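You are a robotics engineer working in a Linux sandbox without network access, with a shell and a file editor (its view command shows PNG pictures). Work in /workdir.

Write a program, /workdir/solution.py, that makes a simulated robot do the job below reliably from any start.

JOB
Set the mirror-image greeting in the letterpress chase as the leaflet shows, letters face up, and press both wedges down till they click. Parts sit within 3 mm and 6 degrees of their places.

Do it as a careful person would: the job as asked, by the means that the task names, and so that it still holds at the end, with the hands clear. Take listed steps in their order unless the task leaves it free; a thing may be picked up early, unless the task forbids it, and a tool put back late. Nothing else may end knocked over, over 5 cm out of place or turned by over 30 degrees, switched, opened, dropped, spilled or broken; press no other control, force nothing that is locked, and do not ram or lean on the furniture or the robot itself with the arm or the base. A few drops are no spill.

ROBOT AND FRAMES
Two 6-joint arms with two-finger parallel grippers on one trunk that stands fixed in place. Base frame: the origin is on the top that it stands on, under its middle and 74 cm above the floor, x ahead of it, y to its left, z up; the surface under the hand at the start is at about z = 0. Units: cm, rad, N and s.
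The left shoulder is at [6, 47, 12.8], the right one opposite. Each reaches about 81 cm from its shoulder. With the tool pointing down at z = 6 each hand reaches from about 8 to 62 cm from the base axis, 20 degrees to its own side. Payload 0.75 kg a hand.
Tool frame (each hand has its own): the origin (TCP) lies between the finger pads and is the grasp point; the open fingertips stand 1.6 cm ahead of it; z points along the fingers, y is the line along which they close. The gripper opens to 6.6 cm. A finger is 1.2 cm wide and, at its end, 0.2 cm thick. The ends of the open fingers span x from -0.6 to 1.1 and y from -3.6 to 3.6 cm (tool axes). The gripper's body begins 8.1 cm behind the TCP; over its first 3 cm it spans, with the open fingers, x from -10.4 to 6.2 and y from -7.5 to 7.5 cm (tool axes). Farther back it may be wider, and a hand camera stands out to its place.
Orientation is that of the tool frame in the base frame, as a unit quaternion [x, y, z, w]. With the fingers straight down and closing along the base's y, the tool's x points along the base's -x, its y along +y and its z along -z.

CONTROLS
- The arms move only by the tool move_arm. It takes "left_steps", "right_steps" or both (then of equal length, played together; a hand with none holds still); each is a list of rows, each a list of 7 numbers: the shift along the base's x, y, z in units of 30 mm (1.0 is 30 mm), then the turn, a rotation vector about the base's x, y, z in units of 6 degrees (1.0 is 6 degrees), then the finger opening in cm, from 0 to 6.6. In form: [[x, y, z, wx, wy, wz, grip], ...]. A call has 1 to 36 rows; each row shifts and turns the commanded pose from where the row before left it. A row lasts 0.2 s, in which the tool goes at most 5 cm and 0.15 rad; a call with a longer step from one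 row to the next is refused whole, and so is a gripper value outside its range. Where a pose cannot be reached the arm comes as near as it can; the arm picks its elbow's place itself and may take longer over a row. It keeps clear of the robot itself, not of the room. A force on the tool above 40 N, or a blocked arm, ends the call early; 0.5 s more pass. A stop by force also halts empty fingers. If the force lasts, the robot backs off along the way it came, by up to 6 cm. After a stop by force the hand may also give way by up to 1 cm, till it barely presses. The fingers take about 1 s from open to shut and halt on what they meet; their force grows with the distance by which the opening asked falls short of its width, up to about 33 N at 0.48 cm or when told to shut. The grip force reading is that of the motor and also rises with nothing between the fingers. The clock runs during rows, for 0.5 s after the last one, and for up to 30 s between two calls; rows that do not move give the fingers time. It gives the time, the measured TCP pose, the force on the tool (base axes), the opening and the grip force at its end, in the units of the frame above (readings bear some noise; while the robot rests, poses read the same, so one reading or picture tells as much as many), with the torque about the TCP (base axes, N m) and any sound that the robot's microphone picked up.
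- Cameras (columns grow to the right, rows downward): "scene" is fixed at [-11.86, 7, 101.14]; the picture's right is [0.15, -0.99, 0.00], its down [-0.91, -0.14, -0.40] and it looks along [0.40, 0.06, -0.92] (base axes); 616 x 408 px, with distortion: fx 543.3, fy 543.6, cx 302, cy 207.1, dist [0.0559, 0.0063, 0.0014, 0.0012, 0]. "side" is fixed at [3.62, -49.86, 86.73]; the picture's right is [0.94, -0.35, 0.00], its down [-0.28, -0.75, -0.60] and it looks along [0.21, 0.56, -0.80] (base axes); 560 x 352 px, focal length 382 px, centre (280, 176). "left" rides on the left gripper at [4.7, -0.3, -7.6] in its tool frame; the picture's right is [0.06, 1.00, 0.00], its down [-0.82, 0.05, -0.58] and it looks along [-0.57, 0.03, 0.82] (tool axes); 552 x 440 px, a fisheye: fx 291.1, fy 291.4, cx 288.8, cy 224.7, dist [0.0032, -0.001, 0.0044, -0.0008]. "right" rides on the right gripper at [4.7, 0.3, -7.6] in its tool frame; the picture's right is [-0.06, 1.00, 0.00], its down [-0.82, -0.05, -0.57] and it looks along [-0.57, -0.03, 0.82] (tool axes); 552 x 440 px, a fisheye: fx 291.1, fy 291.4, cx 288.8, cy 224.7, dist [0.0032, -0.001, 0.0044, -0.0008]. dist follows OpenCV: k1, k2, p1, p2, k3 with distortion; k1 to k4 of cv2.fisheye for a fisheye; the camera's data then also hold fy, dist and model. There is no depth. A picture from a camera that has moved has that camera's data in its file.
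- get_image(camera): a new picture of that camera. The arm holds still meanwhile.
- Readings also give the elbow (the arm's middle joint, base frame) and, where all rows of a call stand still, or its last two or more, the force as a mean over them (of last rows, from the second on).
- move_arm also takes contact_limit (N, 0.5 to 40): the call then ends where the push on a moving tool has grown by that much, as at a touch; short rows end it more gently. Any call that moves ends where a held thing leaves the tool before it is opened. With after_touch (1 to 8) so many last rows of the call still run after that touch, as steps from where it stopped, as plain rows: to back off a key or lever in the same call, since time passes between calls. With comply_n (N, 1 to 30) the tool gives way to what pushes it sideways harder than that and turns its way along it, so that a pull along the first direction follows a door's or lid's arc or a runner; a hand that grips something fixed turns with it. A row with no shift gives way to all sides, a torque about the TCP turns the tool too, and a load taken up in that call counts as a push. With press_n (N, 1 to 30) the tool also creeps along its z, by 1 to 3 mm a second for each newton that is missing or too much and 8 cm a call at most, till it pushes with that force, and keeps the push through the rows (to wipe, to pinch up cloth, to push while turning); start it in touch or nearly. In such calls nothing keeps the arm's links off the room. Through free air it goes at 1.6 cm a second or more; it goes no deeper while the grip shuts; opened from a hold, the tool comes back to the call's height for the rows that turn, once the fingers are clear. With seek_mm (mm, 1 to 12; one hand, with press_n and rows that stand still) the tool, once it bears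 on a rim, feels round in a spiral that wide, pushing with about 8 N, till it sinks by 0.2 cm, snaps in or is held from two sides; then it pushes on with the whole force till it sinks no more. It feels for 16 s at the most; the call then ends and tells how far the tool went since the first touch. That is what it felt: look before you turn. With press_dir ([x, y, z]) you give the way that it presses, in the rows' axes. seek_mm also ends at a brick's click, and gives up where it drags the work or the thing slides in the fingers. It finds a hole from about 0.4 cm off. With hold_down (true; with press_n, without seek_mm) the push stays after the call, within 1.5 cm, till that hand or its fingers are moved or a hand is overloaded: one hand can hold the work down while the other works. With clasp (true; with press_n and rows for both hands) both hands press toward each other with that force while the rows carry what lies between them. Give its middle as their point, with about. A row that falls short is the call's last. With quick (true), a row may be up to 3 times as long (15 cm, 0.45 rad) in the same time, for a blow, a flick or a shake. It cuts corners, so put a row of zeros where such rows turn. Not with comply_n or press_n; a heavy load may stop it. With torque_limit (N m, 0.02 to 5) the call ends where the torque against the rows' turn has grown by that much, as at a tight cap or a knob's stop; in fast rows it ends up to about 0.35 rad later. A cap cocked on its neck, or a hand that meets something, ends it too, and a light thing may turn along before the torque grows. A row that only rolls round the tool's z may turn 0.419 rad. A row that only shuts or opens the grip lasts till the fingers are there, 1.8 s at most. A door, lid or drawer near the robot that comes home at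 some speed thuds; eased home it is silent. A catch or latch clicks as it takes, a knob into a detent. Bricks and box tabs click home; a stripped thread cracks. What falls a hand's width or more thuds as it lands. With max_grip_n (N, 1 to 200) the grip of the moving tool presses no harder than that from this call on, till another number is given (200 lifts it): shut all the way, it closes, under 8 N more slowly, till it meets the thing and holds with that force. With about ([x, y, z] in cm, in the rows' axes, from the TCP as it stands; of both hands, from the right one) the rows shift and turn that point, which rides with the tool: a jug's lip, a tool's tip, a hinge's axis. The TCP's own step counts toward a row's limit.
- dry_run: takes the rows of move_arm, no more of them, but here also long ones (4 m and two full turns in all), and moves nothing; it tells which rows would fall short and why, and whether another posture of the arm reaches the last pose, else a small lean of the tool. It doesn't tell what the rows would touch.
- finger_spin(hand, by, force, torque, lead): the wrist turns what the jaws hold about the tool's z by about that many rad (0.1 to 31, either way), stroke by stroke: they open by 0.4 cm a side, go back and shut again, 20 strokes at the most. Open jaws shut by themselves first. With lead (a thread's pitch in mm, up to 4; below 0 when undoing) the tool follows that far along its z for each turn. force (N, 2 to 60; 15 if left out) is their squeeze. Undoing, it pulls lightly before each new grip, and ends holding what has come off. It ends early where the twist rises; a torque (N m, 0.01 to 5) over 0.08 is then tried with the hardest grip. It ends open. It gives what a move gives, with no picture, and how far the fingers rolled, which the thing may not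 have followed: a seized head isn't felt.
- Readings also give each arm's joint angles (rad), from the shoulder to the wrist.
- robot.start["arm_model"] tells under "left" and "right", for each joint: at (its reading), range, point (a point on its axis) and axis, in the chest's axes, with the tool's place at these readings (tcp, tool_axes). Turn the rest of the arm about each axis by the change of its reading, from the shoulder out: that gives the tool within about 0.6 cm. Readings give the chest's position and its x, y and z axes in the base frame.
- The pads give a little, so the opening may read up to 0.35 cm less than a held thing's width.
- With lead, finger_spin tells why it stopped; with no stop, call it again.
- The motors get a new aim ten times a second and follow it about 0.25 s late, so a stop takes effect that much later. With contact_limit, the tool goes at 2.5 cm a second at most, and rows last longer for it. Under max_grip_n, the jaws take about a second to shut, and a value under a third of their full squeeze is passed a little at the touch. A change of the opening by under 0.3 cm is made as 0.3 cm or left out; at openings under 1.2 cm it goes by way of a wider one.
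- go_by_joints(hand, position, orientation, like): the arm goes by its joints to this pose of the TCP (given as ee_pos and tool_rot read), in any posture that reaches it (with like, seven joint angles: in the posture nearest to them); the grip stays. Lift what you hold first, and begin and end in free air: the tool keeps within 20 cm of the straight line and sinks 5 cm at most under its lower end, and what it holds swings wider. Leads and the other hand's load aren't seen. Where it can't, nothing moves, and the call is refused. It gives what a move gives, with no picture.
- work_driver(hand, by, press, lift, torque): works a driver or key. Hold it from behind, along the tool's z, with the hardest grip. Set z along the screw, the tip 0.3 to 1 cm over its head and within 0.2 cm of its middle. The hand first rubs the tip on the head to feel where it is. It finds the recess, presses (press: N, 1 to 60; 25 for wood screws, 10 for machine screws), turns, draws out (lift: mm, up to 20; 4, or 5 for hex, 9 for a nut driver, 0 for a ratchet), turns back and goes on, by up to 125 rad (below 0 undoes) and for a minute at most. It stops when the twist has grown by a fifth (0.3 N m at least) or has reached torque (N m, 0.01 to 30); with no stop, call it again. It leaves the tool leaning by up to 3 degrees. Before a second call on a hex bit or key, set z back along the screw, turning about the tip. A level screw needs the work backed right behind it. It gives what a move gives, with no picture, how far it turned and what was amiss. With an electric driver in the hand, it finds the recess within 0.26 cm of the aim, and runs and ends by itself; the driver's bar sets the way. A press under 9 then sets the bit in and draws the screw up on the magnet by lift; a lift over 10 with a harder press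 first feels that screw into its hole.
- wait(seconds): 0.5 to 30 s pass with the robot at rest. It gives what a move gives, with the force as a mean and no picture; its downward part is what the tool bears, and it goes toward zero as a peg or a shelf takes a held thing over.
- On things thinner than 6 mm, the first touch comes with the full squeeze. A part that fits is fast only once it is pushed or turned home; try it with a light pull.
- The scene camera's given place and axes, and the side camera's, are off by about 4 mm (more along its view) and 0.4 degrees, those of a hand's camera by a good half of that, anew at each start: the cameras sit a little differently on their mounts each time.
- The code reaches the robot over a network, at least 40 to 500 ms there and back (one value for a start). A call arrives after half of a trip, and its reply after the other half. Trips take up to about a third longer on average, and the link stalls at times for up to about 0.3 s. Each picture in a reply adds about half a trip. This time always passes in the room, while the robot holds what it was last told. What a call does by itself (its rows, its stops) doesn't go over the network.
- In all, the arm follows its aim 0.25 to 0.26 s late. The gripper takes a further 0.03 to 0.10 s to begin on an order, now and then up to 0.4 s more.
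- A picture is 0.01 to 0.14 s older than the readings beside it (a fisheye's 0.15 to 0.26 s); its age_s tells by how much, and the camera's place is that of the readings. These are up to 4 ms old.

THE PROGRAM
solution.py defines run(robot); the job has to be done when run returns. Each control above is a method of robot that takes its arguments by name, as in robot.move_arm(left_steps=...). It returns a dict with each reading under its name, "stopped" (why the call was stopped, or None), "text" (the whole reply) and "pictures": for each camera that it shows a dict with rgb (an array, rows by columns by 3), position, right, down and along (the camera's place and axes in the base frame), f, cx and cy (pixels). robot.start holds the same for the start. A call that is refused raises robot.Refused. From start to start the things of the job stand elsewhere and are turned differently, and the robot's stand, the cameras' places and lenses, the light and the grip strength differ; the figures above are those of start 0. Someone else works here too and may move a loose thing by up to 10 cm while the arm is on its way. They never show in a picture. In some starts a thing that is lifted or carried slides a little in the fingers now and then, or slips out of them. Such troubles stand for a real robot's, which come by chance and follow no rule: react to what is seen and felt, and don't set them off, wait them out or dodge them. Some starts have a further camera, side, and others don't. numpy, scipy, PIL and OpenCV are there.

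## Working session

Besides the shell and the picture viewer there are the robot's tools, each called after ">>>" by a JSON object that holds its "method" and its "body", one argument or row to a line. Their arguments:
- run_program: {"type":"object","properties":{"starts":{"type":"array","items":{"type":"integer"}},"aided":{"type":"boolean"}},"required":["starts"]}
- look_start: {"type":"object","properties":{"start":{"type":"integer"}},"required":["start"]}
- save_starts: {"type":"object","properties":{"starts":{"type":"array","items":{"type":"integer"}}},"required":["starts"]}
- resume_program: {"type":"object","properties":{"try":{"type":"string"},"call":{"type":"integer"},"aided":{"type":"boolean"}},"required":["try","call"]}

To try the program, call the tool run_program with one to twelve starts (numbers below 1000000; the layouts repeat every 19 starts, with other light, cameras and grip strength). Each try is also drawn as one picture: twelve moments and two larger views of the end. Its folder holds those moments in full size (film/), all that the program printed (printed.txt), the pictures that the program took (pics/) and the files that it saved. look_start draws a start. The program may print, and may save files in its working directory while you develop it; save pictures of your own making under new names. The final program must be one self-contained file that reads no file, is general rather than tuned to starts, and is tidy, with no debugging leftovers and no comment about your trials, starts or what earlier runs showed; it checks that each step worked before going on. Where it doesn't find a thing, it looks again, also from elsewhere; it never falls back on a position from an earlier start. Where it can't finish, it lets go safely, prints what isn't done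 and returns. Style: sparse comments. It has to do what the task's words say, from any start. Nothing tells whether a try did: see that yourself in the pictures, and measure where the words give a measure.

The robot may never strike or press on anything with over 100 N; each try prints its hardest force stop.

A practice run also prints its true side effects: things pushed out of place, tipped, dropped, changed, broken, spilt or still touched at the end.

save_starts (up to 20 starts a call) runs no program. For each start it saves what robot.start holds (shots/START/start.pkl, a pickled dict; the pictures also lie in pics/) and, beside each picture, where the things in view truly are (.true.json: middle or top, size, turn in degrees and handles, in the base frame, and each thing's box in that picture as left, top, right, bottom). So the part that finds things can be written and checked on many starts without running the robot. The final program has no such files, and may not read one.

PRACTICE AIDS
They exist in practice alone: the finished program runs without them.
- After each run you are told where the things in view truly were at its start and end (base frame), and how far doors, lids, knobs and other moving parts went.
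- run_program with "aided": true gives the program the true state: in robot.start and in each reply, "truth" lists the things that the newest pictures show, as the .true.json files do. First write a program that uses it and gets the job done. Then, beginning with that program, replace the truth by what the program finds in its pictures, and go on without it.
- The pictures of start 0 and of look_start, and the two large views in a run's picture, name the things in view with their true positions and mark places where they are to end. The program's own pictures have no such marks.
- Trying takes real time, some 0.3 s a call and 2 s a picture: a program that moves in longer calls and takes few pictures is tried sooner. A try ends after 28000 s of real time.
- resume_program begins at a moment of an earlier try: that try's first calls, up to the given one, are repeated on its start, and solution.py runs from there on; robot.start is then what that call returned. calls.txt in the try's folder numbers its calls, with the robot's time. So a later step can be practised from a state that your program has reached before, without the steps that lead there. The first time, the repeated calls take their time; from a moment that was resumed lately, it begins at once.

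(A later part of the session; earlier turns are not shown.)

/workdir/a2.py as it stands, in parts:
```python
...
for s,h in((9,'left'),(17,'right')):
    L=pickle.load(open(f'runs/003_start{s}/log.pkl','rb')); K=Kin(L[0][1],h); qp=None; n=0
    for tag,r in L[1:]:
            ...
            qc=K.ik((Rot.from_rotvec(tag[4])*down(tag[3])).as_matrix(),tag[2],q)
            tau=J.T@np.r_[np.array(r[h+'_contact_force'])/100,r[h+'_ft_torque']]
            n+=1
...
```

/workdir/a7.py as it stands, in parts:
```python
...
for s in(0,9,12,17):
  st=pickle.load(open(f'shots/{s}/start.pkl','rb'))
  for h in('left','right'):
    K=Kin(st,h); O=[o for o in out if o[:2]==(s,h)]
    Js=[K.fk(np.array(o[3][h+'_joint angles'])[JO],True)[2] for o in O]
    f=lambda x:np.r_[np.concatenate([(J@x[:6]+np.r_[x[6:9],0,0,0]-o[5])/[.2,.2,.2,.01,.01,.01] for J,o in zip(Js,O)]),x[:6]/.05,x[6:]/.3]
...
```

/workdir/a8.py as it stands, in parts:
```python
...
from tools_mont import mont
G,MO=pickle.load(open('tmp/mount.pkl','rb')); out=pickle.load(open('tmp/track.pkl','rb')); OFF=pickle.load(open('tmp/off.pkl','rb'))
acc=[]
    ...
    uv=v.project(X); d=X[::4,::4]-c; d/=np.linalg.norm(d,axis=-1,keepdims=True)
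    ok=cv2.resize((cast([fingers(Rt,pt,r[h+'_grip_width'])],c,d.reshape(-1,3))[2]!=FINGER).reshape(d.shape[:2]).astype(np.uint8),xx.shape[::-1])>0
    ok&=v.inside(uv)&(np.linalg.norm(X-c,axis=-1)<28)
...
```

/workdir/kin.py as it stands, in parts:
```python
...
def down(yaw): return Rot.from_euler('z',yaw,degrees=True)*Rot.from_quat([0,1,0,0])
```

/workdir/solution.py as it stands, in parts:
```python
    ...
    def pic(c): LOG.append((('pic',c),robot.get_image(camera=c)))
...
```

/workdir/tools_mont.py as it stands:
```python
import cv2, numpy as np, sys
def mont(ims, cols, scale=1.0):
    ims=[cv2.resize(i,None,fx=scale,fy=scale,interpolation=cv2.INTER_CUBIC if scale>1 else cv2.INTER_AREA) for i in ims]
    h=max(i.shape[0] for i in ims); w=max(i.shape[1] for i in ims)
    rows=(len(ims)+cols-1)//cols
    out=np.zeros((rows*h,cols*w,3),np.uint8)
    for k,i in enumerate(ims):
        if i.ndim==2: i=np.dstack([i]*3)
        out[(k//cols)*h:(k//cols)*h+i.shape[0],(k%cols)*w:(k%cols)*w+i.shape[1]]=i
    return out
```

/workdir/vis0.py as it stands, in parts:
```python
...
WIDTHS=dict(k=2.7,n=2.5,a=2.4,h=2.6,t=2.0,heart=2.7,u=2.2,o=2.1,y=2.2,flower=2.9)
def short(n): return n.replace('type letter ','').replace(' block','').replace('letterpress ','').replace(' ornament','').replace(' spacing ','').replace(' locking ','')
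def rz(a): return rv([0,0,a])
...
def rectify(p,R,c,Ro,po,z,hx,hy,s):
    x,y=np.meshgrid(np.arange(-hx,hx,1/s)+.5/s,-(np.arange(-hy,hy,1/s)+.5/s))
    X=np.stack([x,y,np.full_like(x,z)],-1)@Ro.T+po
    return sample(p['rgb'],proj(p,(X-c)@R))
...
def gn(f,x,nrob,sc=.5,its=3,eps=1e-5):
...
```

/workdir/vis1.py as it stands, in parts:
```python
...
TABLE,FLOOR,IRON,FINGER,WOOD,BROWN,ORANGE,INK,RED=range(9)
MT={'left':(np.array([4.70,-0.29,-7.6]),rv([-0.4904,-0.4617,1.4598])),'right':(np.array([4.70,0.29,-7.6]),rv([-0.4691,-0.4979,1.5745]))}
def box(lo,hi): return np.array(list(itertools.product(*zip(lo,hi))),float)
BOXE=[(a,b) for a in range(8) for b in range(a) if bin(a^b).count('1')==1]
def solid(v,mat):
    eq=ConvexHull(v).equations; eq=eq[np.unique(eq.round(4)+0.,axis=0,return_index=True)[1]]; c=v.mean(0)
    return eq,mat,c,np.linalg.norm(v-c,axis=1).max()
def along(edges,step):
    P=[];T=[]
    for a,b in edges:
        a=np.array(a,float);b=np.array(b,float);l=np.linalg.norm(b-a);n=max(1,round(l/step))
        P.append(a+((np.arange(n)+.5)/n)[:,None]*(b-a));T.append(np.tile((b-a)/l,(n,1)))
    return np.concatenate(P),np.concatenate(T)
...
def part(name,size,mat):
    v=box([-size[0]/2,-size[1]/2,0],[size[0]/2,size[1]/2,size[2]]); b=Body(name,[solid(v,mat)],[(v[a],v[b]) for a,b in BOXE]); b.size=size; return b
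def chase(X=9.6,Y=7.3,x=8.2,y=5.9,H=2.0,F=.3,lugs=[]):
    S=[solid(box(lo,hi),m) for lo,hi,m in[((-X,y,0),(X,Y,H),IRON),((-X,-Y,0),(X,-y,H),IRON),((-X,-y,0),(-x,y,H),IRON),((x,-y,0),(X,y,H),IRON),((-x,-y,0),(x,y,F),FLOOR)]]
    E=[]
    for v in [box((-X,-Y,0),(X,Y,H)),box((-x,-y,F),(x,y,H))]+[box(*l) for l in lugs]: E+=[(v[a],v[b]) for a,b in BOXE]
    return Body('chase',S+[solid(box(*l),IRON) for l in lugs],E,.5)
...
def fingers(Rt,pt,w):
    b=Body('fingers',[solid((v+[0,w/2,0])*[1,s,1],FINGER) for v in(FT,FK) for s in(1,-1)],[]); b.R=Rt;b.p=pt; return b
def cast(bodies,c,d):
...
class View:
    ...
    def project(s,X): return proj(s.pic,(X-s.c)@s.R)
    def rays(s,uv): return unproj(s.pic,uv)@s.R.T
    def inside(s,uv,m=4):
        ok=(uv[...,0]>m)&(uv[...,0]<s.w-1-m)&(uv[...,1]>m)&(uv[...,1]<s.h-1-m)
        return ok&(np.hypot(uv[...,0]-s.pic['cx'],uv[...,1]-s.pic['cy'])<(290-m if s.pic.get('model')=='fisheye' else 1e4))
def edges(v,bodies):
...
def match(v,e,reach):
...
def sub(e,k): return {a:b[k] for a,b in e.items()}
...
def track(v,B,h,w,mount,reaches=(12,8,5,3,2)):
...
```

View /workdir/tmp/a.png

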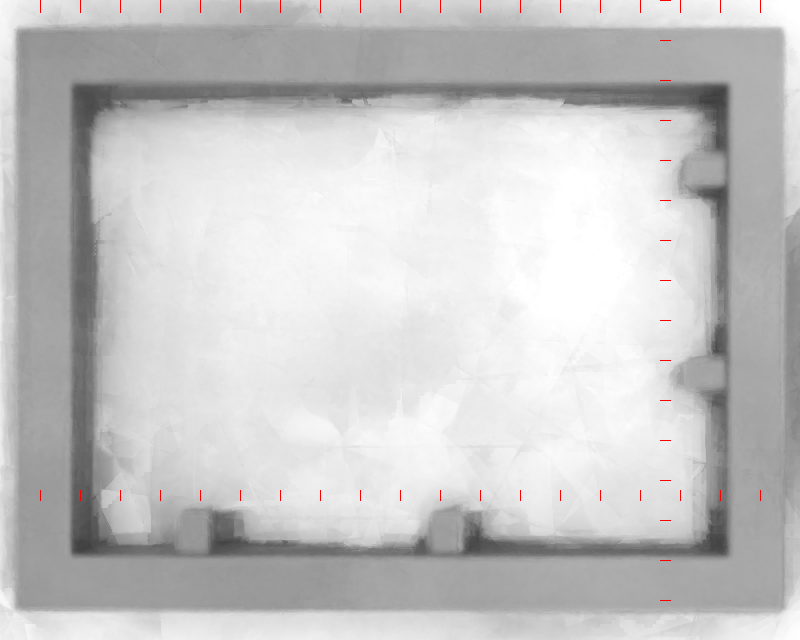

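```bash
cd /workdir; cat > a9.py <<'E'
from vis1 import *
from tools_mont import mont
G,MO=pickle.load(open('tmp/mount.pkl','rb')); out=pickle.load(open('tmp/track.pkl','rb')); OFF=pickle.load(open('tmp/off.pkl','rb'))
g=dict(X=9.6,Y=7.3,x=8.2,y=5.9,H=2.0,F=.45,lz=1.8,ld=1.0,l1=-5.5,l2=-4.7,l3=.8,l4=1.6,m1=-1.8,m2=-1.,m3=3.3,m4=4.1,body=2.17,depth=3.0,bl=12.2,bs=9.2,bw=1.6,bh=1.6,wl=5.4,ws=4.2,ww=2.4,wh=2.1,**{'w_'+k:v for k,v in WIDTHS.items()})
g0=dict(g); GK=list(g)
import vis1
def mk(n,g):
    def al(edges,step,e0):
        P=[]
        for (a,b),(a0,b0) in zip(edges,e0):
            n=max(1,round(np.linalg.norm(b0-a0)/step)); P.append(a+((np.arange(n)+.5)/n)[:,None]*(b-a))
        return np.concatenate(P)
    def E(g):
        if n=='chase':
            lugs=[((g[a],-g['y'],g['F']),(g[b],g['ld']-g['y'],g['lz'])) for a,b in(('l1','l2'),('l3','l4'))]+[((g['x']-g['ld'],g[a],g['F']),(g['x'],g[b],g['lz'])) for a,b in(('m1','m2'),('m3','m4'))]
            V=[box((-g['X'],-g['Y'],0),(g['X'],g['Y'],g['H'])),box((-g['x'],-g['y'],g['F']),(g['x'],g['y'],g['H']))]+[box(*l) for l in lugs]
            return [(v[a],v[b]) for v in V for a,b in BOXE],lugs
        z=(g['w_'+n],g['depth'],g['body']) if n in WIDTHS else dict(longbar=(g['bl'],g['bw'],g['bh']),shortbar=(g['bs'],g['bw'],g['bh']),longwedge=(g['wl'],g['ww'],g['wh']),shortwedge=(g['ww'],g['ws'],g['wh']))[n]
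        v=box([-z[0]/2,-z[1]/2,0],[z[0]/2,z[1]/2,z[2]]); return [(v[a],v[b]) for a,b in BOXE],z
    e,z=E(g); e0=E(g0)[0]
    b=chase(g['X'],g['Y'],g['x'],g['y'],g['H'],g['F'],z) if n=='chase' else part(n,z,WOOD if n in WIDTHS else BROWN if 'bar' in n else ORANGE)
    b.tan=along(e0,.4)[1]; b.pts=al(e,.4,e0); b.dP=np.stack([(al(E({**g,k:g[k]+.01})[0],.4,e0)-b.pts)*100 for k in GK],-1)
    return b
pose={};cams=[]
for s,h,p,r,tr,x,res,H,fr in out:
    st=pickle.load(open(f'shots/{s}/start.pkl','rb')); J=Kin(st,h).fk(np.array(r[h+'_joint angles'])[JO],True)[2]; o=OFF[s,h]; x=J@o[:6]+np.r_[o[6:],0,0,0]
    ids=[(s,short(t['name']),*t['centre'][:2]) for t in tr]
    for i,t in zip(ids,tr): pose.setdefault(i,np.r_[t['centre'][:2],np.radians(t['yaw'])])
    cams.append([s,h,p,r,ids,x.copy(),x.copy()])
p0={k:v.copy() for k,v in pose.items()}; PK=list(pose); NG=len(GK); N=NG+3*len(PK)
import copy
def setup(cam,Bm):
    s,h,p,r,ids,x,x0=cam; v=View(p); c0,R0=MT[h]; m=MO[s,h]; Rt=v.R@R0.T; pt=v.c-Rt@c0; Rt=rv(x[3:])@Rt; pt=pt+x[:3]; v.R=Rt@rv(m[3:])@R0; v.c=pt+Rt@(c0+m[:3]); B=[]
    for i in ids: b=copy.copy(Bm[i[1]]); b.R=rz(pose[i][2]); b.p=np.r_[pose[i][:2],0]; B.append(b)
    return v,B,fingers(Rt,pt,r[h+'_grip_width'])
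if __name__=='__main__':
  for it,reach in enumerate((6,4,3,3,2,2,2)):
    Bm={n:mk(n,g) for n in {k[1] for k in PK}}; Hh=np.zeros((N,N)); gg=np.zeros(N); back=[]; RR=[]
    for cam in cams:
        v,B,F=setup(cam,Bm); 
        for b in B: b.keep=b.pts; 
        e=edges(v,B+[F]); e=sub(e,(e['clean']|(e['a']!=e['b'])&(reach>3))&(e['scale']>7)); q,wt=match(v,e,reach); k=wt>.3; e=sub(e,k); q=q[k]
        if k.sum()<20: back.append(None); continue
        X=np.array([B[o].R@P+B[o].p for o,P in zip(e['own'],e['P'])]); r=((e['uv']-q)*e['n']).sum(1)
        D=np.stack([((v.project(X+d*.001)-e['uv'])*e['n']).sum(1)*1000 for d in np.eye(3)],1)
        Jc=-np.c_[D,np.cross(X-F.p,D)]; Jg=np.zeros((len(r),N))
        for o in set(e['own']):
            m=e['own']==o; b=B[o]; j=NG+3*PK.index(cam[4][o]); Jg[m,j:j+2]=D[m,:2]; Jg[m,j+2]=np.cross(X[m]-b.p,D[m])[:,2]
            idx=np.abs(e['P'][m][:,None]-b.pts[None]).sum(2).argmin(1); Jg[m,:NG]=np.einsum('na,nak->nk',D[m]@b.R,b.dP[idx])
        w=1/(1+(r/max(.6,reach/3))**2)/.5**2/4; Pc=np.diag(1/np.array([.15,.15,.15,.007,.007,.007])**2)
        A=Jc.T@(Jc*w[:,None])+Pc; Bq=Jc.T@(Jg*w[:,None]); a=Jc.T@(w*r)+Pc@(cam[5]-cam[6]); Ai=np.linalg.inv(A)
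        Hh+=Jg.T@(Jg*w[:,None])-Bq.T@Ai@Bq; gg+=Jg.T@(w*r)-Bq.T@Ai@a; back.append((Ai,Bq,a)); RR.append(r)
    pr=np.r_[[1/(.2 if k not in('X','Y','H') else .03)**2 for k in GK],np.tile([1/.04**2,1/.04**2,1/.007**2],len(PK))]
    cur=np.r_[[g[k]-g0[k] for k in GK],np.concatenate([pose[k]-p0[k] for k in PK])]
    d=-np.linalg.solve(Hh+np.diag(pr),gg+pr*cur)
    for i,k in enumerate(GK): g[k]+=d[i]
    for i,k in enumerate(PK): pose[k]+=d[NG+3*i:NG+3*i+3]
    for cam,bk in zip(cams,back):
        if bk: cam[5]-=bk[0]@(bk[2]+bk[1]@d)
    RR=np.concatenate(RR); print(reach,len(RR),np.median(abs(RR)).round(3))
  print({k:round(float(v),3) for k,v in g.items()})
  pickle.dump((g,pose,cams),open('tmp/ba.pkl','wb'))
E
time python3 a9.py
```

```text
6 55409 0.924
4 55031 0.36
3 51082 0.296
3 50895 0.249
2 49957 0.23
2 49770 0.209
2 49689 0.203
{'X': 9.597, 'Y': 7.284, 'x': 8.22, 'y': 5.909, 'H': 1.877, 'F': 0.627, 'lz': 1.76, 'ld': 1.067, 'l1': -5.592, 'l2': -4.831, 'l3': 0.752, 'l4': 1.509, 'm1': -1.724, 'm2': -0.972, 'm3': 3.418, 'm4': 4.167, 'body': 1.975, 'depth': 2.989, 'bl': 12.23, 'bs': 9.227, 'bw': 1.574, 'bh': 1.465, 'wl': 5.394, 'ws': 4.188, 'ww': 2.373, 'wh': 1.904, 'w_k': 2.694, 'w_n': 2.473, 'w_a': 2.356, 'w_h': 2.613, 'w_t': 1.993, 'w_heart': 2.711, 'w_u': 2.233, 'w_o': 2.118, 'w_y': 2.222, 'w_flower': 2.859}
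real	0m26.873s
user	0m52.072s
sys	0m0.589s
```

```bash
cd /workdir; cat > a10.py <<'E'
from a9 import *
import a9,sys
g,po,cams=pickle.load(open('tmp/ba.pkl','rb')); a9.pose.update(po); Bm={n:mk(n,g) for n in {k[1] for k in PK}}
best={}
for cam in cams:
    if cam[0]!=0: continue
    v,B,F=setup(cam,Bm); e=edges(v,B+[F])
    for o,b in enumerate(B):
        m=e['own']==o; low=(e['P'][m][:,2]<.01).sum()
        if not m.any(): continue
        sc=low*np.median(e['scale'][m])**2*(m.sum()/len(b.pts))**2
        best.setdefault(b.name,[]).append((sc,v,sub(e,m)))
ims=[]
for n,k in(('longwedge',0),('longwedge',1),('shortwedge',0),('shortwedge',1),('shortbar',0),('h',0),('heart',0),('chase',0)):
    sc,v,e=sorted(best[n],key=lambda a:-a[0])[k]; c=e['uv'].mean(0) if n!='chase' else e['uv'][e['P'][:,2]<.01][5]
    s=3.6;M=np.array([[s,0,220-c[0]*s],[0,s,220-c[1]*s]]); im=cv2.warpAffine((255*(v.pic['rgb'][...,::-1]/255)**.6).astype(np.uint8),M,(440,440),flags=cv2.INTER_CUBIC)
    for u in e['uv']: cv2.circle(im,tuple(np.round(M[:,:2]@u+M[:,2]).astype(int)),1,(0,255,0),-1)
    ims.append(im)
cv2.imwrite('tmp/a.png',mont(ims,4))
E
python3 a10.py
```

```text
(no output)
```

View /workdir/tmp/a.png

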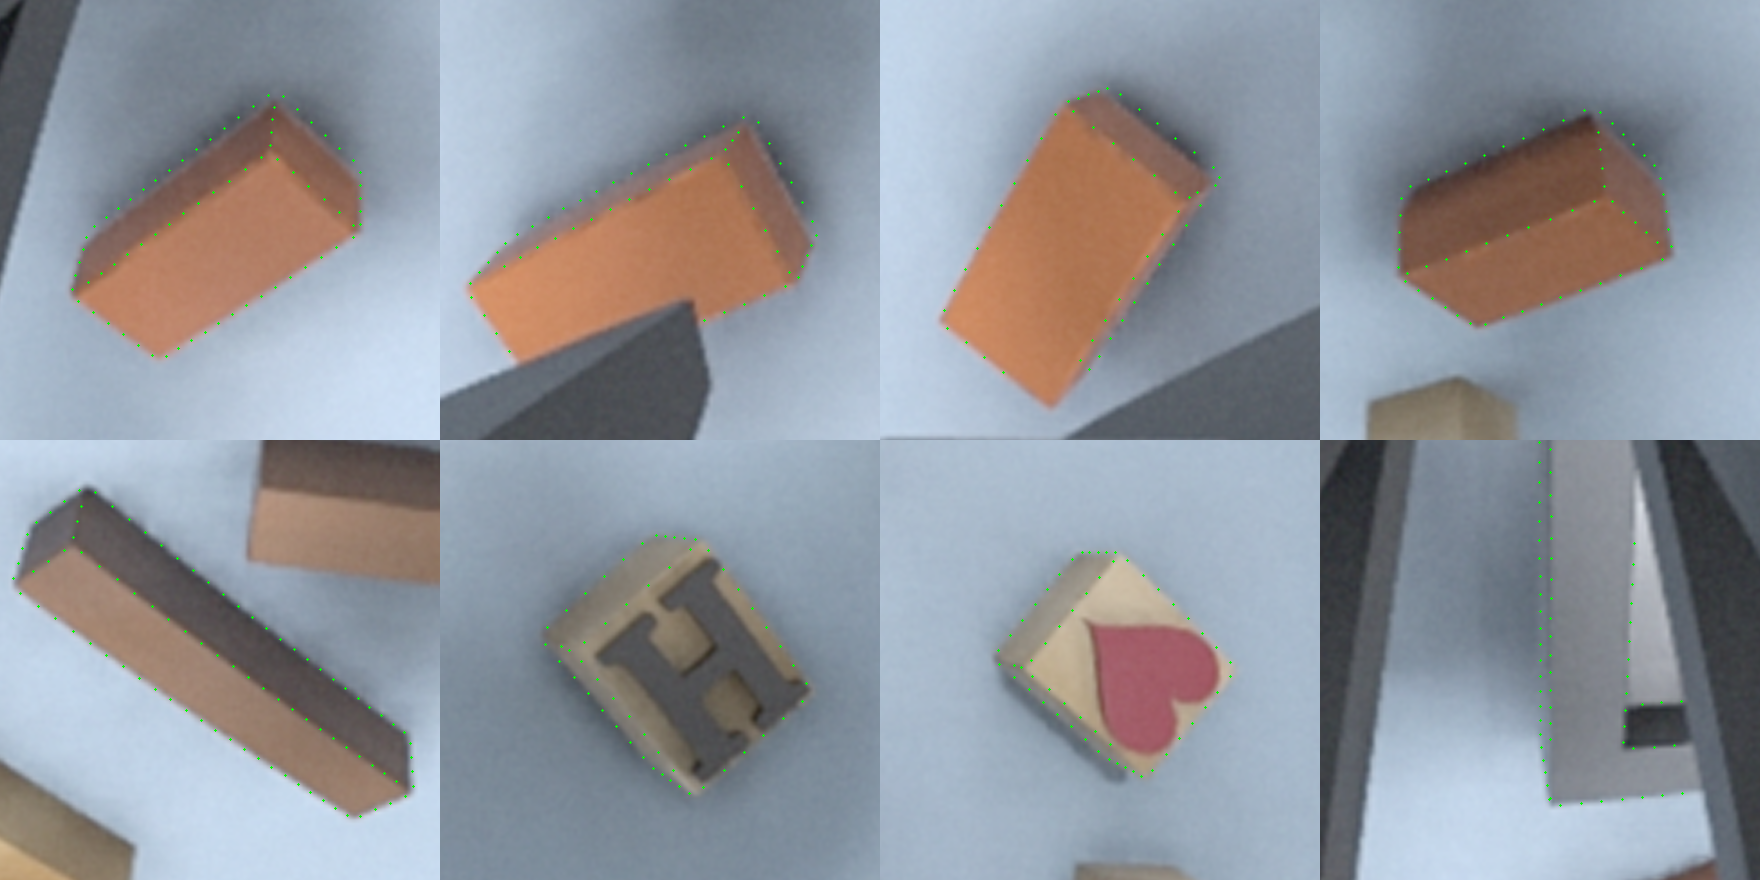

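```bash
cd /workdir; python3 - <<'E'
s=open('a9.py').read()
s=s.replace("F=.45,lz=1.8","z0=.1,zb=.1,zl=.1,wi=.05,wj=.05,F=.7,lz=1.88").replace("body=2.17","body=2.1")
s=s.replace("box((-g['X'],-g['Y'],0),(g['X']","box((-g['X'],-g['Y'],g['z0']),(g['X']")
s=s.replace("v=box([-z[0]/2,-z[1]/2,0],[z[0]/2,z[1]/2,z[2]]); return","v=box([-z[0]/2,-z[1]/2,g['zl' if n in WIDTHS else 'zb']],[z[0]/2,z[1]/2,z[2]])\n        if 'wedge' in n: v[::2,:2]-=np.sign(v[::2,:2])*([g['wi'],g['wj']] if n=='longwedge' else [g['wj'],g['wi']])\n        return")
s=s.replace("not in('X','Y','H') else .03","not in('X','Y','H','bh','wh') else .003")
s=s.replace("    b.tan=along","    if 'wedge' in n: b.solids=[solid(np.array([p for ab in e for p in ab]),ORANGE)]\n    b.tan=along")
s=s.replace("(6,4,3,3,2,2,2)","(6,4,3,3,3,2,2,2,2)")
open('a9.py','w').write(s)
E
python3 a9.py | tail -2
cat > a11.py <<'E'
from a9 import *
import a9,sys
g,po,cams=pickle.load(open('tmp/ba.pkl','rb')); a9.pose.update(po); Bm={n:mk(n,g) for n in {k[1] for k in PK}}
acc={};st={}
for cam in cams:
    v,B,F=setup(cam,Bm)
    yy,xx=np.mgrid[:v.h:2,:v.w:2]; uv=np.c_[xx.ravel(),yy.ravel()].astype(float); d=v.rays(uv); dep,face,mat=cast(B+[F],v.c,d)
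    f=face.reshape(xx.shape).astype(np.float32); ok=(cv2.erode(f,np.ones((3,3)))==cv2.dilate(f,np.ones((3,3)))).ravel()&v.inside(uv)&(dep<35)
    X=v.c+d*dep[:,None]; ok&=(X[:,0]>8)&(X[:,0]<45)&(abs(X[:,1]-5)<30)
    g3=cv2.GaussianBlur(v.img,(0,0),.8)[::2,::2].reshape(-1,3)+.04
    top=np.where(mat==BROWN,X[:,2]>1.55,X[:,2]>1.95)
    for m in range(7):
        for t in(0,1):
            k=ok&(mat==m)&(top==t)&((m!=3)|(t==1))
            if k.any(): st.setdefault((m,t),[]).append(g3[k][::3])
    for b in B:
        if b.name in WIDTHS:
            dist=np.linalg.norm(b.p-v.c); 
            X=box((-1.5,-1.5,2.2),(1.5,1.5,2.3))@b.R.T+b.p; d=X-v.c; d/=np.linalg.norm(d,axis=1)[:,None]
            if dist<27 and v.inside(v.project(X)).all() and (cast([F],v.c,d)[2]!=FINGER).all() and d[0,2]<-.6:
                im=rectify({**v.pic,'rgb':v.img},v.R,v.c,b.R,b.p,2.3,1.7,1.7,50); y=im[...,1]-.6*im[...,2]; y/=np.percentile(y[20:-20,35:-35],85)
                acc.setdefault(b.name,[]).append(y)
for k,a in sorted(st.items()):
    a=np.concatenate(a); P=[1,10,50,90,99]; print(['TABLE','FLOOR','IRON','FINGER','WOOD','BROWN','ORANGE'][k[0]],k[1],'lum',np.percentile(a.mean(1)-.04,P),'R/B',np.percentile(np.log(a[:,0]/a[:,2]),P),'R/G',np.percentile(np.log(a[:,0]/a[:,1]),P))
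print({k:len(a) for k,a in acc.items()})
pickle.dump(acc,open('tmp/gly.pkl','wb'))
cv2.imwrite('tmp/a.png',mont([(np.clip(np.median(acc[k],0),0,1.2)*210).astype(np.uint8) for k in WIDTHS],5,1.5))
E
python3 a11.py
```

```text
2 46369 0.182
{'X': 9.597, 'Y': 7.287, 'x': 8.218, 'y': 5.91, 'H': 2.01, 'z0': 0.081, 'zb': 0.215, 'zl': 0.261, 'wi': 0.092, 'wj': 0.078, 'F': 0.764, 'lz': 1.9, 'ld': 1.071, 'l1': -5.591, 'l2': -4.83, 'l3': 0.749, 'l4': 1.505, 'm1': -1.725, 'm2': -0.972, 'm3': 3.417, 'm4': 4.167, 'body': 2.083, 'depth': 2.984, 'bl': 12.224, 'bs': 9.224, 'bw': 1.573, 'bh': 1.603, 'wl': 5.41, 'ws': 4.211, 'ww': 2.397, 'wh': 2.088, 'w_k': 2.698, 'w_n': 2.465, 'w_a': 2.348, 'w_h': 2.597, 'w_t': 1.988, 'w_heart': 2.708, 'w_u': 2.231, 'w_o': 2.111, 'w_y': 2.218, 'w_flower': 2.846}
TABLE 0 lum [0.49 0.72 1.03 1.25 1.51] R/B [-0.03 -0.01  0.01  0.03  0.04] R/G [-0.02 -0.01  0.    0.02  0.03]
FLOOR 0 lum [0.35 0.59 1.   1.58 1.96] R/B [0.14 0.19 0.21 0.24 0.29] R/G [0.09 0.11 0.12 0.13 0.15]
IRON 0 lum [0.09 0.15 0.27 0.46 0.73] R/B [-0.07 -0.02  0.09  0.16  0.2 ] R/G [-0.05 -0.01  0.05  0.09  0.12]
IRON 1 lum [0.3  0.36 0.55 0.71 0.85] R/B [0.11 0.13 0.16 0.18 0.2 ] R/G [0.06 0.08 0.09 0.11 0.12]
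FINGER 1 lum [0.08 0.15 0.22 0.7  1.38] R/B [-0.02  0.03  0.13  0.2   0.58] R/G [-0.03  0.01  0.07  0.12  0.28]
WOOD 0 lum [0.33 0.43 0.56 0.71 0.85] R/B [0.39 0.48 0.57 0.65 0.72] R/G [0.18 0.21 0.25 0.29 0.31]
WOOD 1 lum [0.2  0.29 0.51 0.92 1.21] R/B [0.23 0.28 0.62 0.91 1.07] R/G [0.14 0.17 0.28 0.86 1.09]
BROWN 0 lum [0.16 0.21 0.29 0.4  0.5 ] R/B [0.22 0.35 0.5  0.62 0.72] R/G [0.16 0.23 0.31 0.37 0.42]
BROWN 1 lum [0.31 0.42 0.61 0.8  1.  ] R/B [0.6  0.71 0.84 0.93 0.98] R/G [0.35 0.41 0.46 0.5  0.52]
ORANGE 0 lum [0.24 0.3  0.41 0.54 0.68] R/B [0.63 0.8  0.99 1.15 1.24] R/G [0.44 0.53 0.62 0.69 0.72]
ORANGE 1 lum [0.49 0.55 0.8  0.97 1.25] R/B [1.   1.15 1.32 1.47 1.57] R/G [0.61 0.67 0.73 0.78 0.8 ]
{'y': 7, 't': 26, 'o': 18, 'h': 12, 'heart': 7, 'k': 10, 'flower': 19, 'u': 22, 'n': 5, 'a': 6}
```

View /workdir/tmp/a.png

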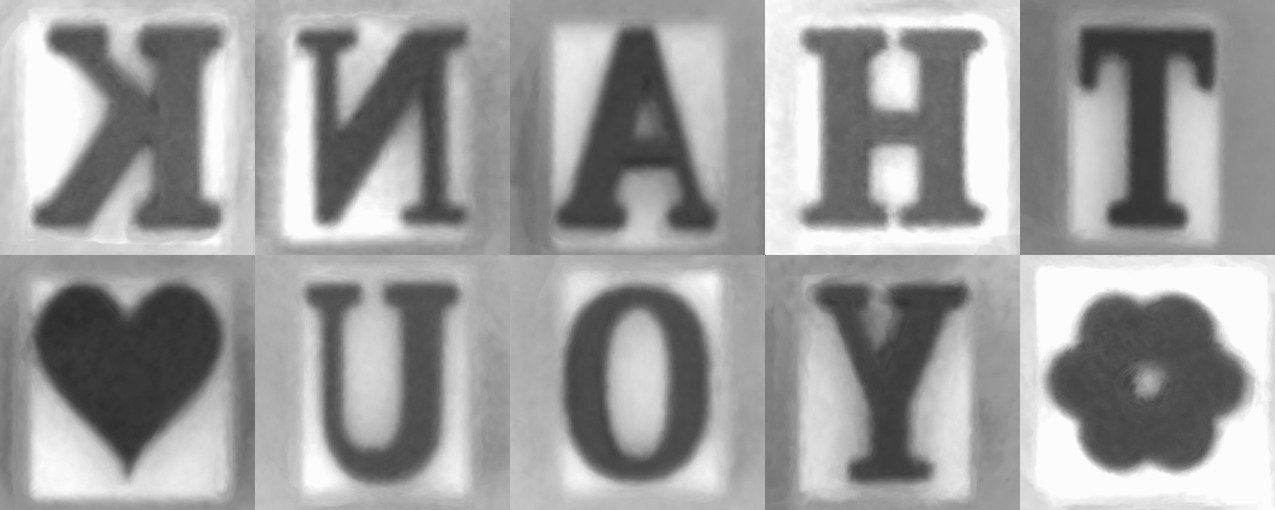

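```bash
cd /workdir; cat > a12.py <<'E'
from vis1 import *
for s,h in((9,'left'),(9,'right'),(17,'left'),(17,'right'),(0,'right'),(12,'right')):
    L=pickle.load(open(f'runs/003_start{s}/log.pkl','rb')); K=Kin(L[0][1],h); qp=None; A=[]
    for tag,r in L[1:]:
        if tag[0]=='go' and tag[1]==h:
            q=np.array(r[h+'_joint angles'])[JO]
            qc=K.ik((Rot.from_rotvec(tag[4])*down(tag[3])).as_matrix(),tag[2],q)
            if qp is not None: A.append(np.r_[q-qp,q-qc,qc-qcp])
            qp=q;qcp=qc
    A=np.array(A)*1000
    print(s,h,' | '.join('%d: +%.0f(%.0f) -%.0f(%.0f)'%(j,np.median(A[A[:,j]>4,6+j]),A[A[:,j]>4,6+j].std(),np.median(A[A[:,j]<-4,6+j]),A[A[:,j]<-4,6+j].std()) for j in range(6)).replace('+','up ').replace(') -',') dn '))
g,po,cams=pickle.load(open('tmp/ba.pkl','rb'))
for s in(0,9,12,17):
  st=pickle.load(open(f'shots/{s}/start.pkl','rb'))
  for h in('left','right'):
    K=Kin(st,h); O=[c for c in cams if c[:2]==[s,h]]; F=[K.fk(np.array(o[3][h+'_joint angles'])[JO],True) for o in O]
    o=[]
    for sag in(0,1):
        def off(x,f,c):
            R,p,J,A,P=f; d=x[:6].copy()
            if sag: d[1:3]+=x[9:11]*np.array([np.hypot(*(P[4]-P[1])[:2])/50,np.hypot(*(P[4]-P[2])[:2])/30]); d[[1,2,4]]+=x[11:14]*(J.T@np.r_[np.array(c[3][h+'_contact_force'])/100,0,0,0])[[1,2,4]]/4
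            return J@d+np.r_[x[6:9],0,0,0]
        f=lambda x:np.r_[np.concatenate([(off(x,f,o)-o[5])/[.1,.1,.1,.004,.004,.004] for f,o in zip(F,O)]),x[:6]/.05,x[6:9]/.3,x[9:]/.02]
        x,r,_=gn(f,np.zeros(14),6*len(O),sc=1); r=r[:6*len(O)].reshape(-1,6); o+=[np.median(abs(r),0)*[.1,.1,.1,.23,.23,.23]*1.48]
    print(s,h,*o,np.degrees(x[9:]))
E
python3 a12.py
```

```text
9 left 0: up -4(2) dn 0(3) | 1: up 5(8) dn 12(8) | 2: up -11(6) dn -3(8) | 3: up 3(0) dn nan(nan) | 4: up 18(5) dn 25(6) | 5: up -9(4) dn -2(5)
9 right 0: up 1(3) dn 2(3) | 1: up -3(10) dn 8(9) | 2: up -12(7) dn -7(14) | 3: up 4(4) dn -4(5) | 4: up 26(8) dn 34(12) | 5: up -4(6) dn 2(3)
17 left 0: up -6(3) dn -4(3) | 1: up 4(8) dn 18(10) | 2: up -20(4) dn -9(6) | 3: up 6(3) dn -2(2) | 4: up 24(4) dn 31(5) | 5: up -10(6) dn -4(2)
17 right 0: up -2(3) dn 1(3) | 1: up -7(8) dn 11(8) | 2: up -16(9) dn -4(11) | 3: up 5(5) dn -4(4) | 4: up 22(7) dn 36(7) | 5: up -6(5) dn -1(5)
0 right 0: up -4(2) dn -1(6) | 1: up 11(15) dn 25(9) | 2: up -30(9) dn -21(19) | 3: up 1(3) dn -7(1) | 4: up 31(9) dn 32(6) | 5: up -3(4) dn 2(8)
12 right 0: up -8(3) dn -4(3) | 1: up 5(10) dn 27(10) | 2: up -26(7) dn -23(10) | 3: up 16(7) dn 2(5) | 4: up 29(8) dn 29(9) | 5: up -19(8) dn -10(4)
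0 left [0.04 0.04 0.03 0.21 0.26 0.08] [0.04 0.03 0.04 0.17 0.22 0.08] [ 0.22  0.07 -0.03  0.02 -0.14]
0 right [0.04 0.03 0.05 0.12 0.12 0.11] [0.04 0.03 0.05 0.11 0.11 0.11] [ 0.22 -0.13  0.03 -0.06  0.03]
9 left [0.04 0.05 0.04 0.2  0.16 0.08] [0.03 0.05 0.03 0.19 0.17 0.08] [-0.45  0.11  0.   -0.   -0.13]
9 right [0.05 0.02 0.03 0.21 0.34 0.07] [0.05 0.03 0.05 0.18 0.36 0.07] [ 0.12 -0.31 -0.08  0.02  0.03]
12 left [0.03 0.04 0.03 0.14 0.12 0.04] [0.03 0.04 0.02 0.1  0.13 0.04] [ 0.1  -0.07 -0.02  0.    0.04]
12 right [0.06 0.03 0.03 0.28 0.18 0.09] [0.05 0.03 0.03 0.25 0.19 0.09] [-0.02 -0.29  0.01  0.04 -0.14]
17 left [0.04 0.03 0.04 0.07 0.1  0.07] [0.04 0.02 0.04 0.08 0.1  0.07] [-0.27  0.08  0.05  0.   -0.  ]
17 right [0.04 0.03 0.04 0.13 0.14 0.05] [0.03 0.03 0.03 0.13 0.15 0.05] [-0.13  0.13  0.06 -0.06  0.06]
numpy/_core/fromnumeric.py:3860: RuntimeWarning: Mean of empty slice.
  return _methods._mean(a, axis=axis, dtype=dtype,
numpy/_core/_methods.py:144: RuntimeWarning: invalid value encountered in scalar divide
  ret = ret.dtype.type(ret / rcount)
numpy/_core/_methods.py:222: RuntimeWarning: Degrees of freedom <= 0 for slice
  ret = _var(a, axis=axis, dtype=dtype, out=out, ddof=ddof,
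numpy/_core/_methods.py:180: RuntimeWarning: invalid value encountered in divide
  arrmean = um.true_divide(arrmean, div, out=arrmean,
numpy/_core/_methods.py:214: RuntimeWarning: invalid value encountered in scalar divide
  ret = ret.dtype.type(ret / rcount)
```

```bash
cd /workdir; cat > a13.py <<'E'
from vis1 import *
from tools_mont import mont
import textwrap
acc=pickle.load(open('tmp/gly.pkl','rb'))
W=dict(k=2.71,n=2.48,a=2.37,h=2.62,t=2.0,heart=2.72,u=2.24,o=2.12,y=2.23,flower=2.87)
out='GLYPHS = {\n'; ims=[]
for k in W:
    im=np.median(acc[k],0).astype(np.float32)
    if k in('h','o','flower'): im=(im+im[::-1,::-1])/2
    if k in('h','o','flower','t','heart'): im=(im+im[:,::-1])/2
    y,x=(np.mgrid[:170,:170]-84.5)/50; ins=(abs(x)<W[k]/2-.03)&(abs(y)<1.46)
    lo=np.percentile(im[ins],15); hi=cv2.dilate(np.where(ins,cv2.GaussianBlur(im,(0,0),1.5),0).astype(np.float32),cv2.getStructuringElement(2,(25,25))); hi=np.maximum(cv2.GaussianBlur(hi,(0,0),4),lo+.25*(np.percentile(im[ins],90)-lo))
    f=np.where(ins,(im-lo)/(hi-lo),1); f=cv2.resize(cv2.GaussianBlur(f.astype(np.float32),(0,0),.6),None,fx=4,fy=4,interpolation=cv2.INTER_CUBIC)
    m=cv2.morphologyEx((f<.42).astype(np.uint8),cv2.MORPH_OPEN,cv2.getStructuringElement(2,(17,17)))
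    cs,_=cv2.findContours(m,cv2.RETR_CCOMP,cv2.CHAIN_APPROX_NONE); P=[]
    v=np.dstack([(np.clip(cv2.resize(im,None,fx=4,fy=4),0,1.2)*210).astype(np.uint8)]*3)
    for c in cs:
        if cv2.contourArea(c)<1200: continue
        a=cv2.approxPolyDP(c,6,True)[:,0]; cv2.polylines(v,[a],True,(0,0,255),2); a=np.round((a-339.5)*[1,-1]/2).astype(int); P.append(a)
    ims.append(v)
    s=' / '.join(' '.join(f'{x},{y}' for x,y in a) for a in P)
    ls=textwrap.wrap(s,100); name=k.upper() if len(k)==1 else k
    out+=f'    "{name}": ({W[k]},\n'+'\n'.join('          "'+l+(' "' if i<len(ls)-1 else '"),') for i,l in enumerate(ls))+'\n'
out+='}\n'; open('src/glyphs.py','w').write(out); print(len(out))
cv2.imwrite('tmp/a.png',mont(ims,5,.35))
E
python3 a13.py; head -5 src/glyphs.py
```

```text
3012
GLYPHS = {
    "K": (2.71,
          "-99,135 -107,123 -104,107 -68,83 -33,45 -27,30 -33,7 -101,-93 -122,-108 -123,-127 -112,-133 -56,-134 "
          "12,-38 26,-29 34,-39 33,-80 13,-108 10,-127 23,-136 94,-137 118,-133 124,-124 124,-110 120,-103 "
          "100,-93 98,-83 98,51 101,82 125,110 124,128 113,134 24,134 13,118 13,109 19,95 35,78 33,53 26,45 "
```

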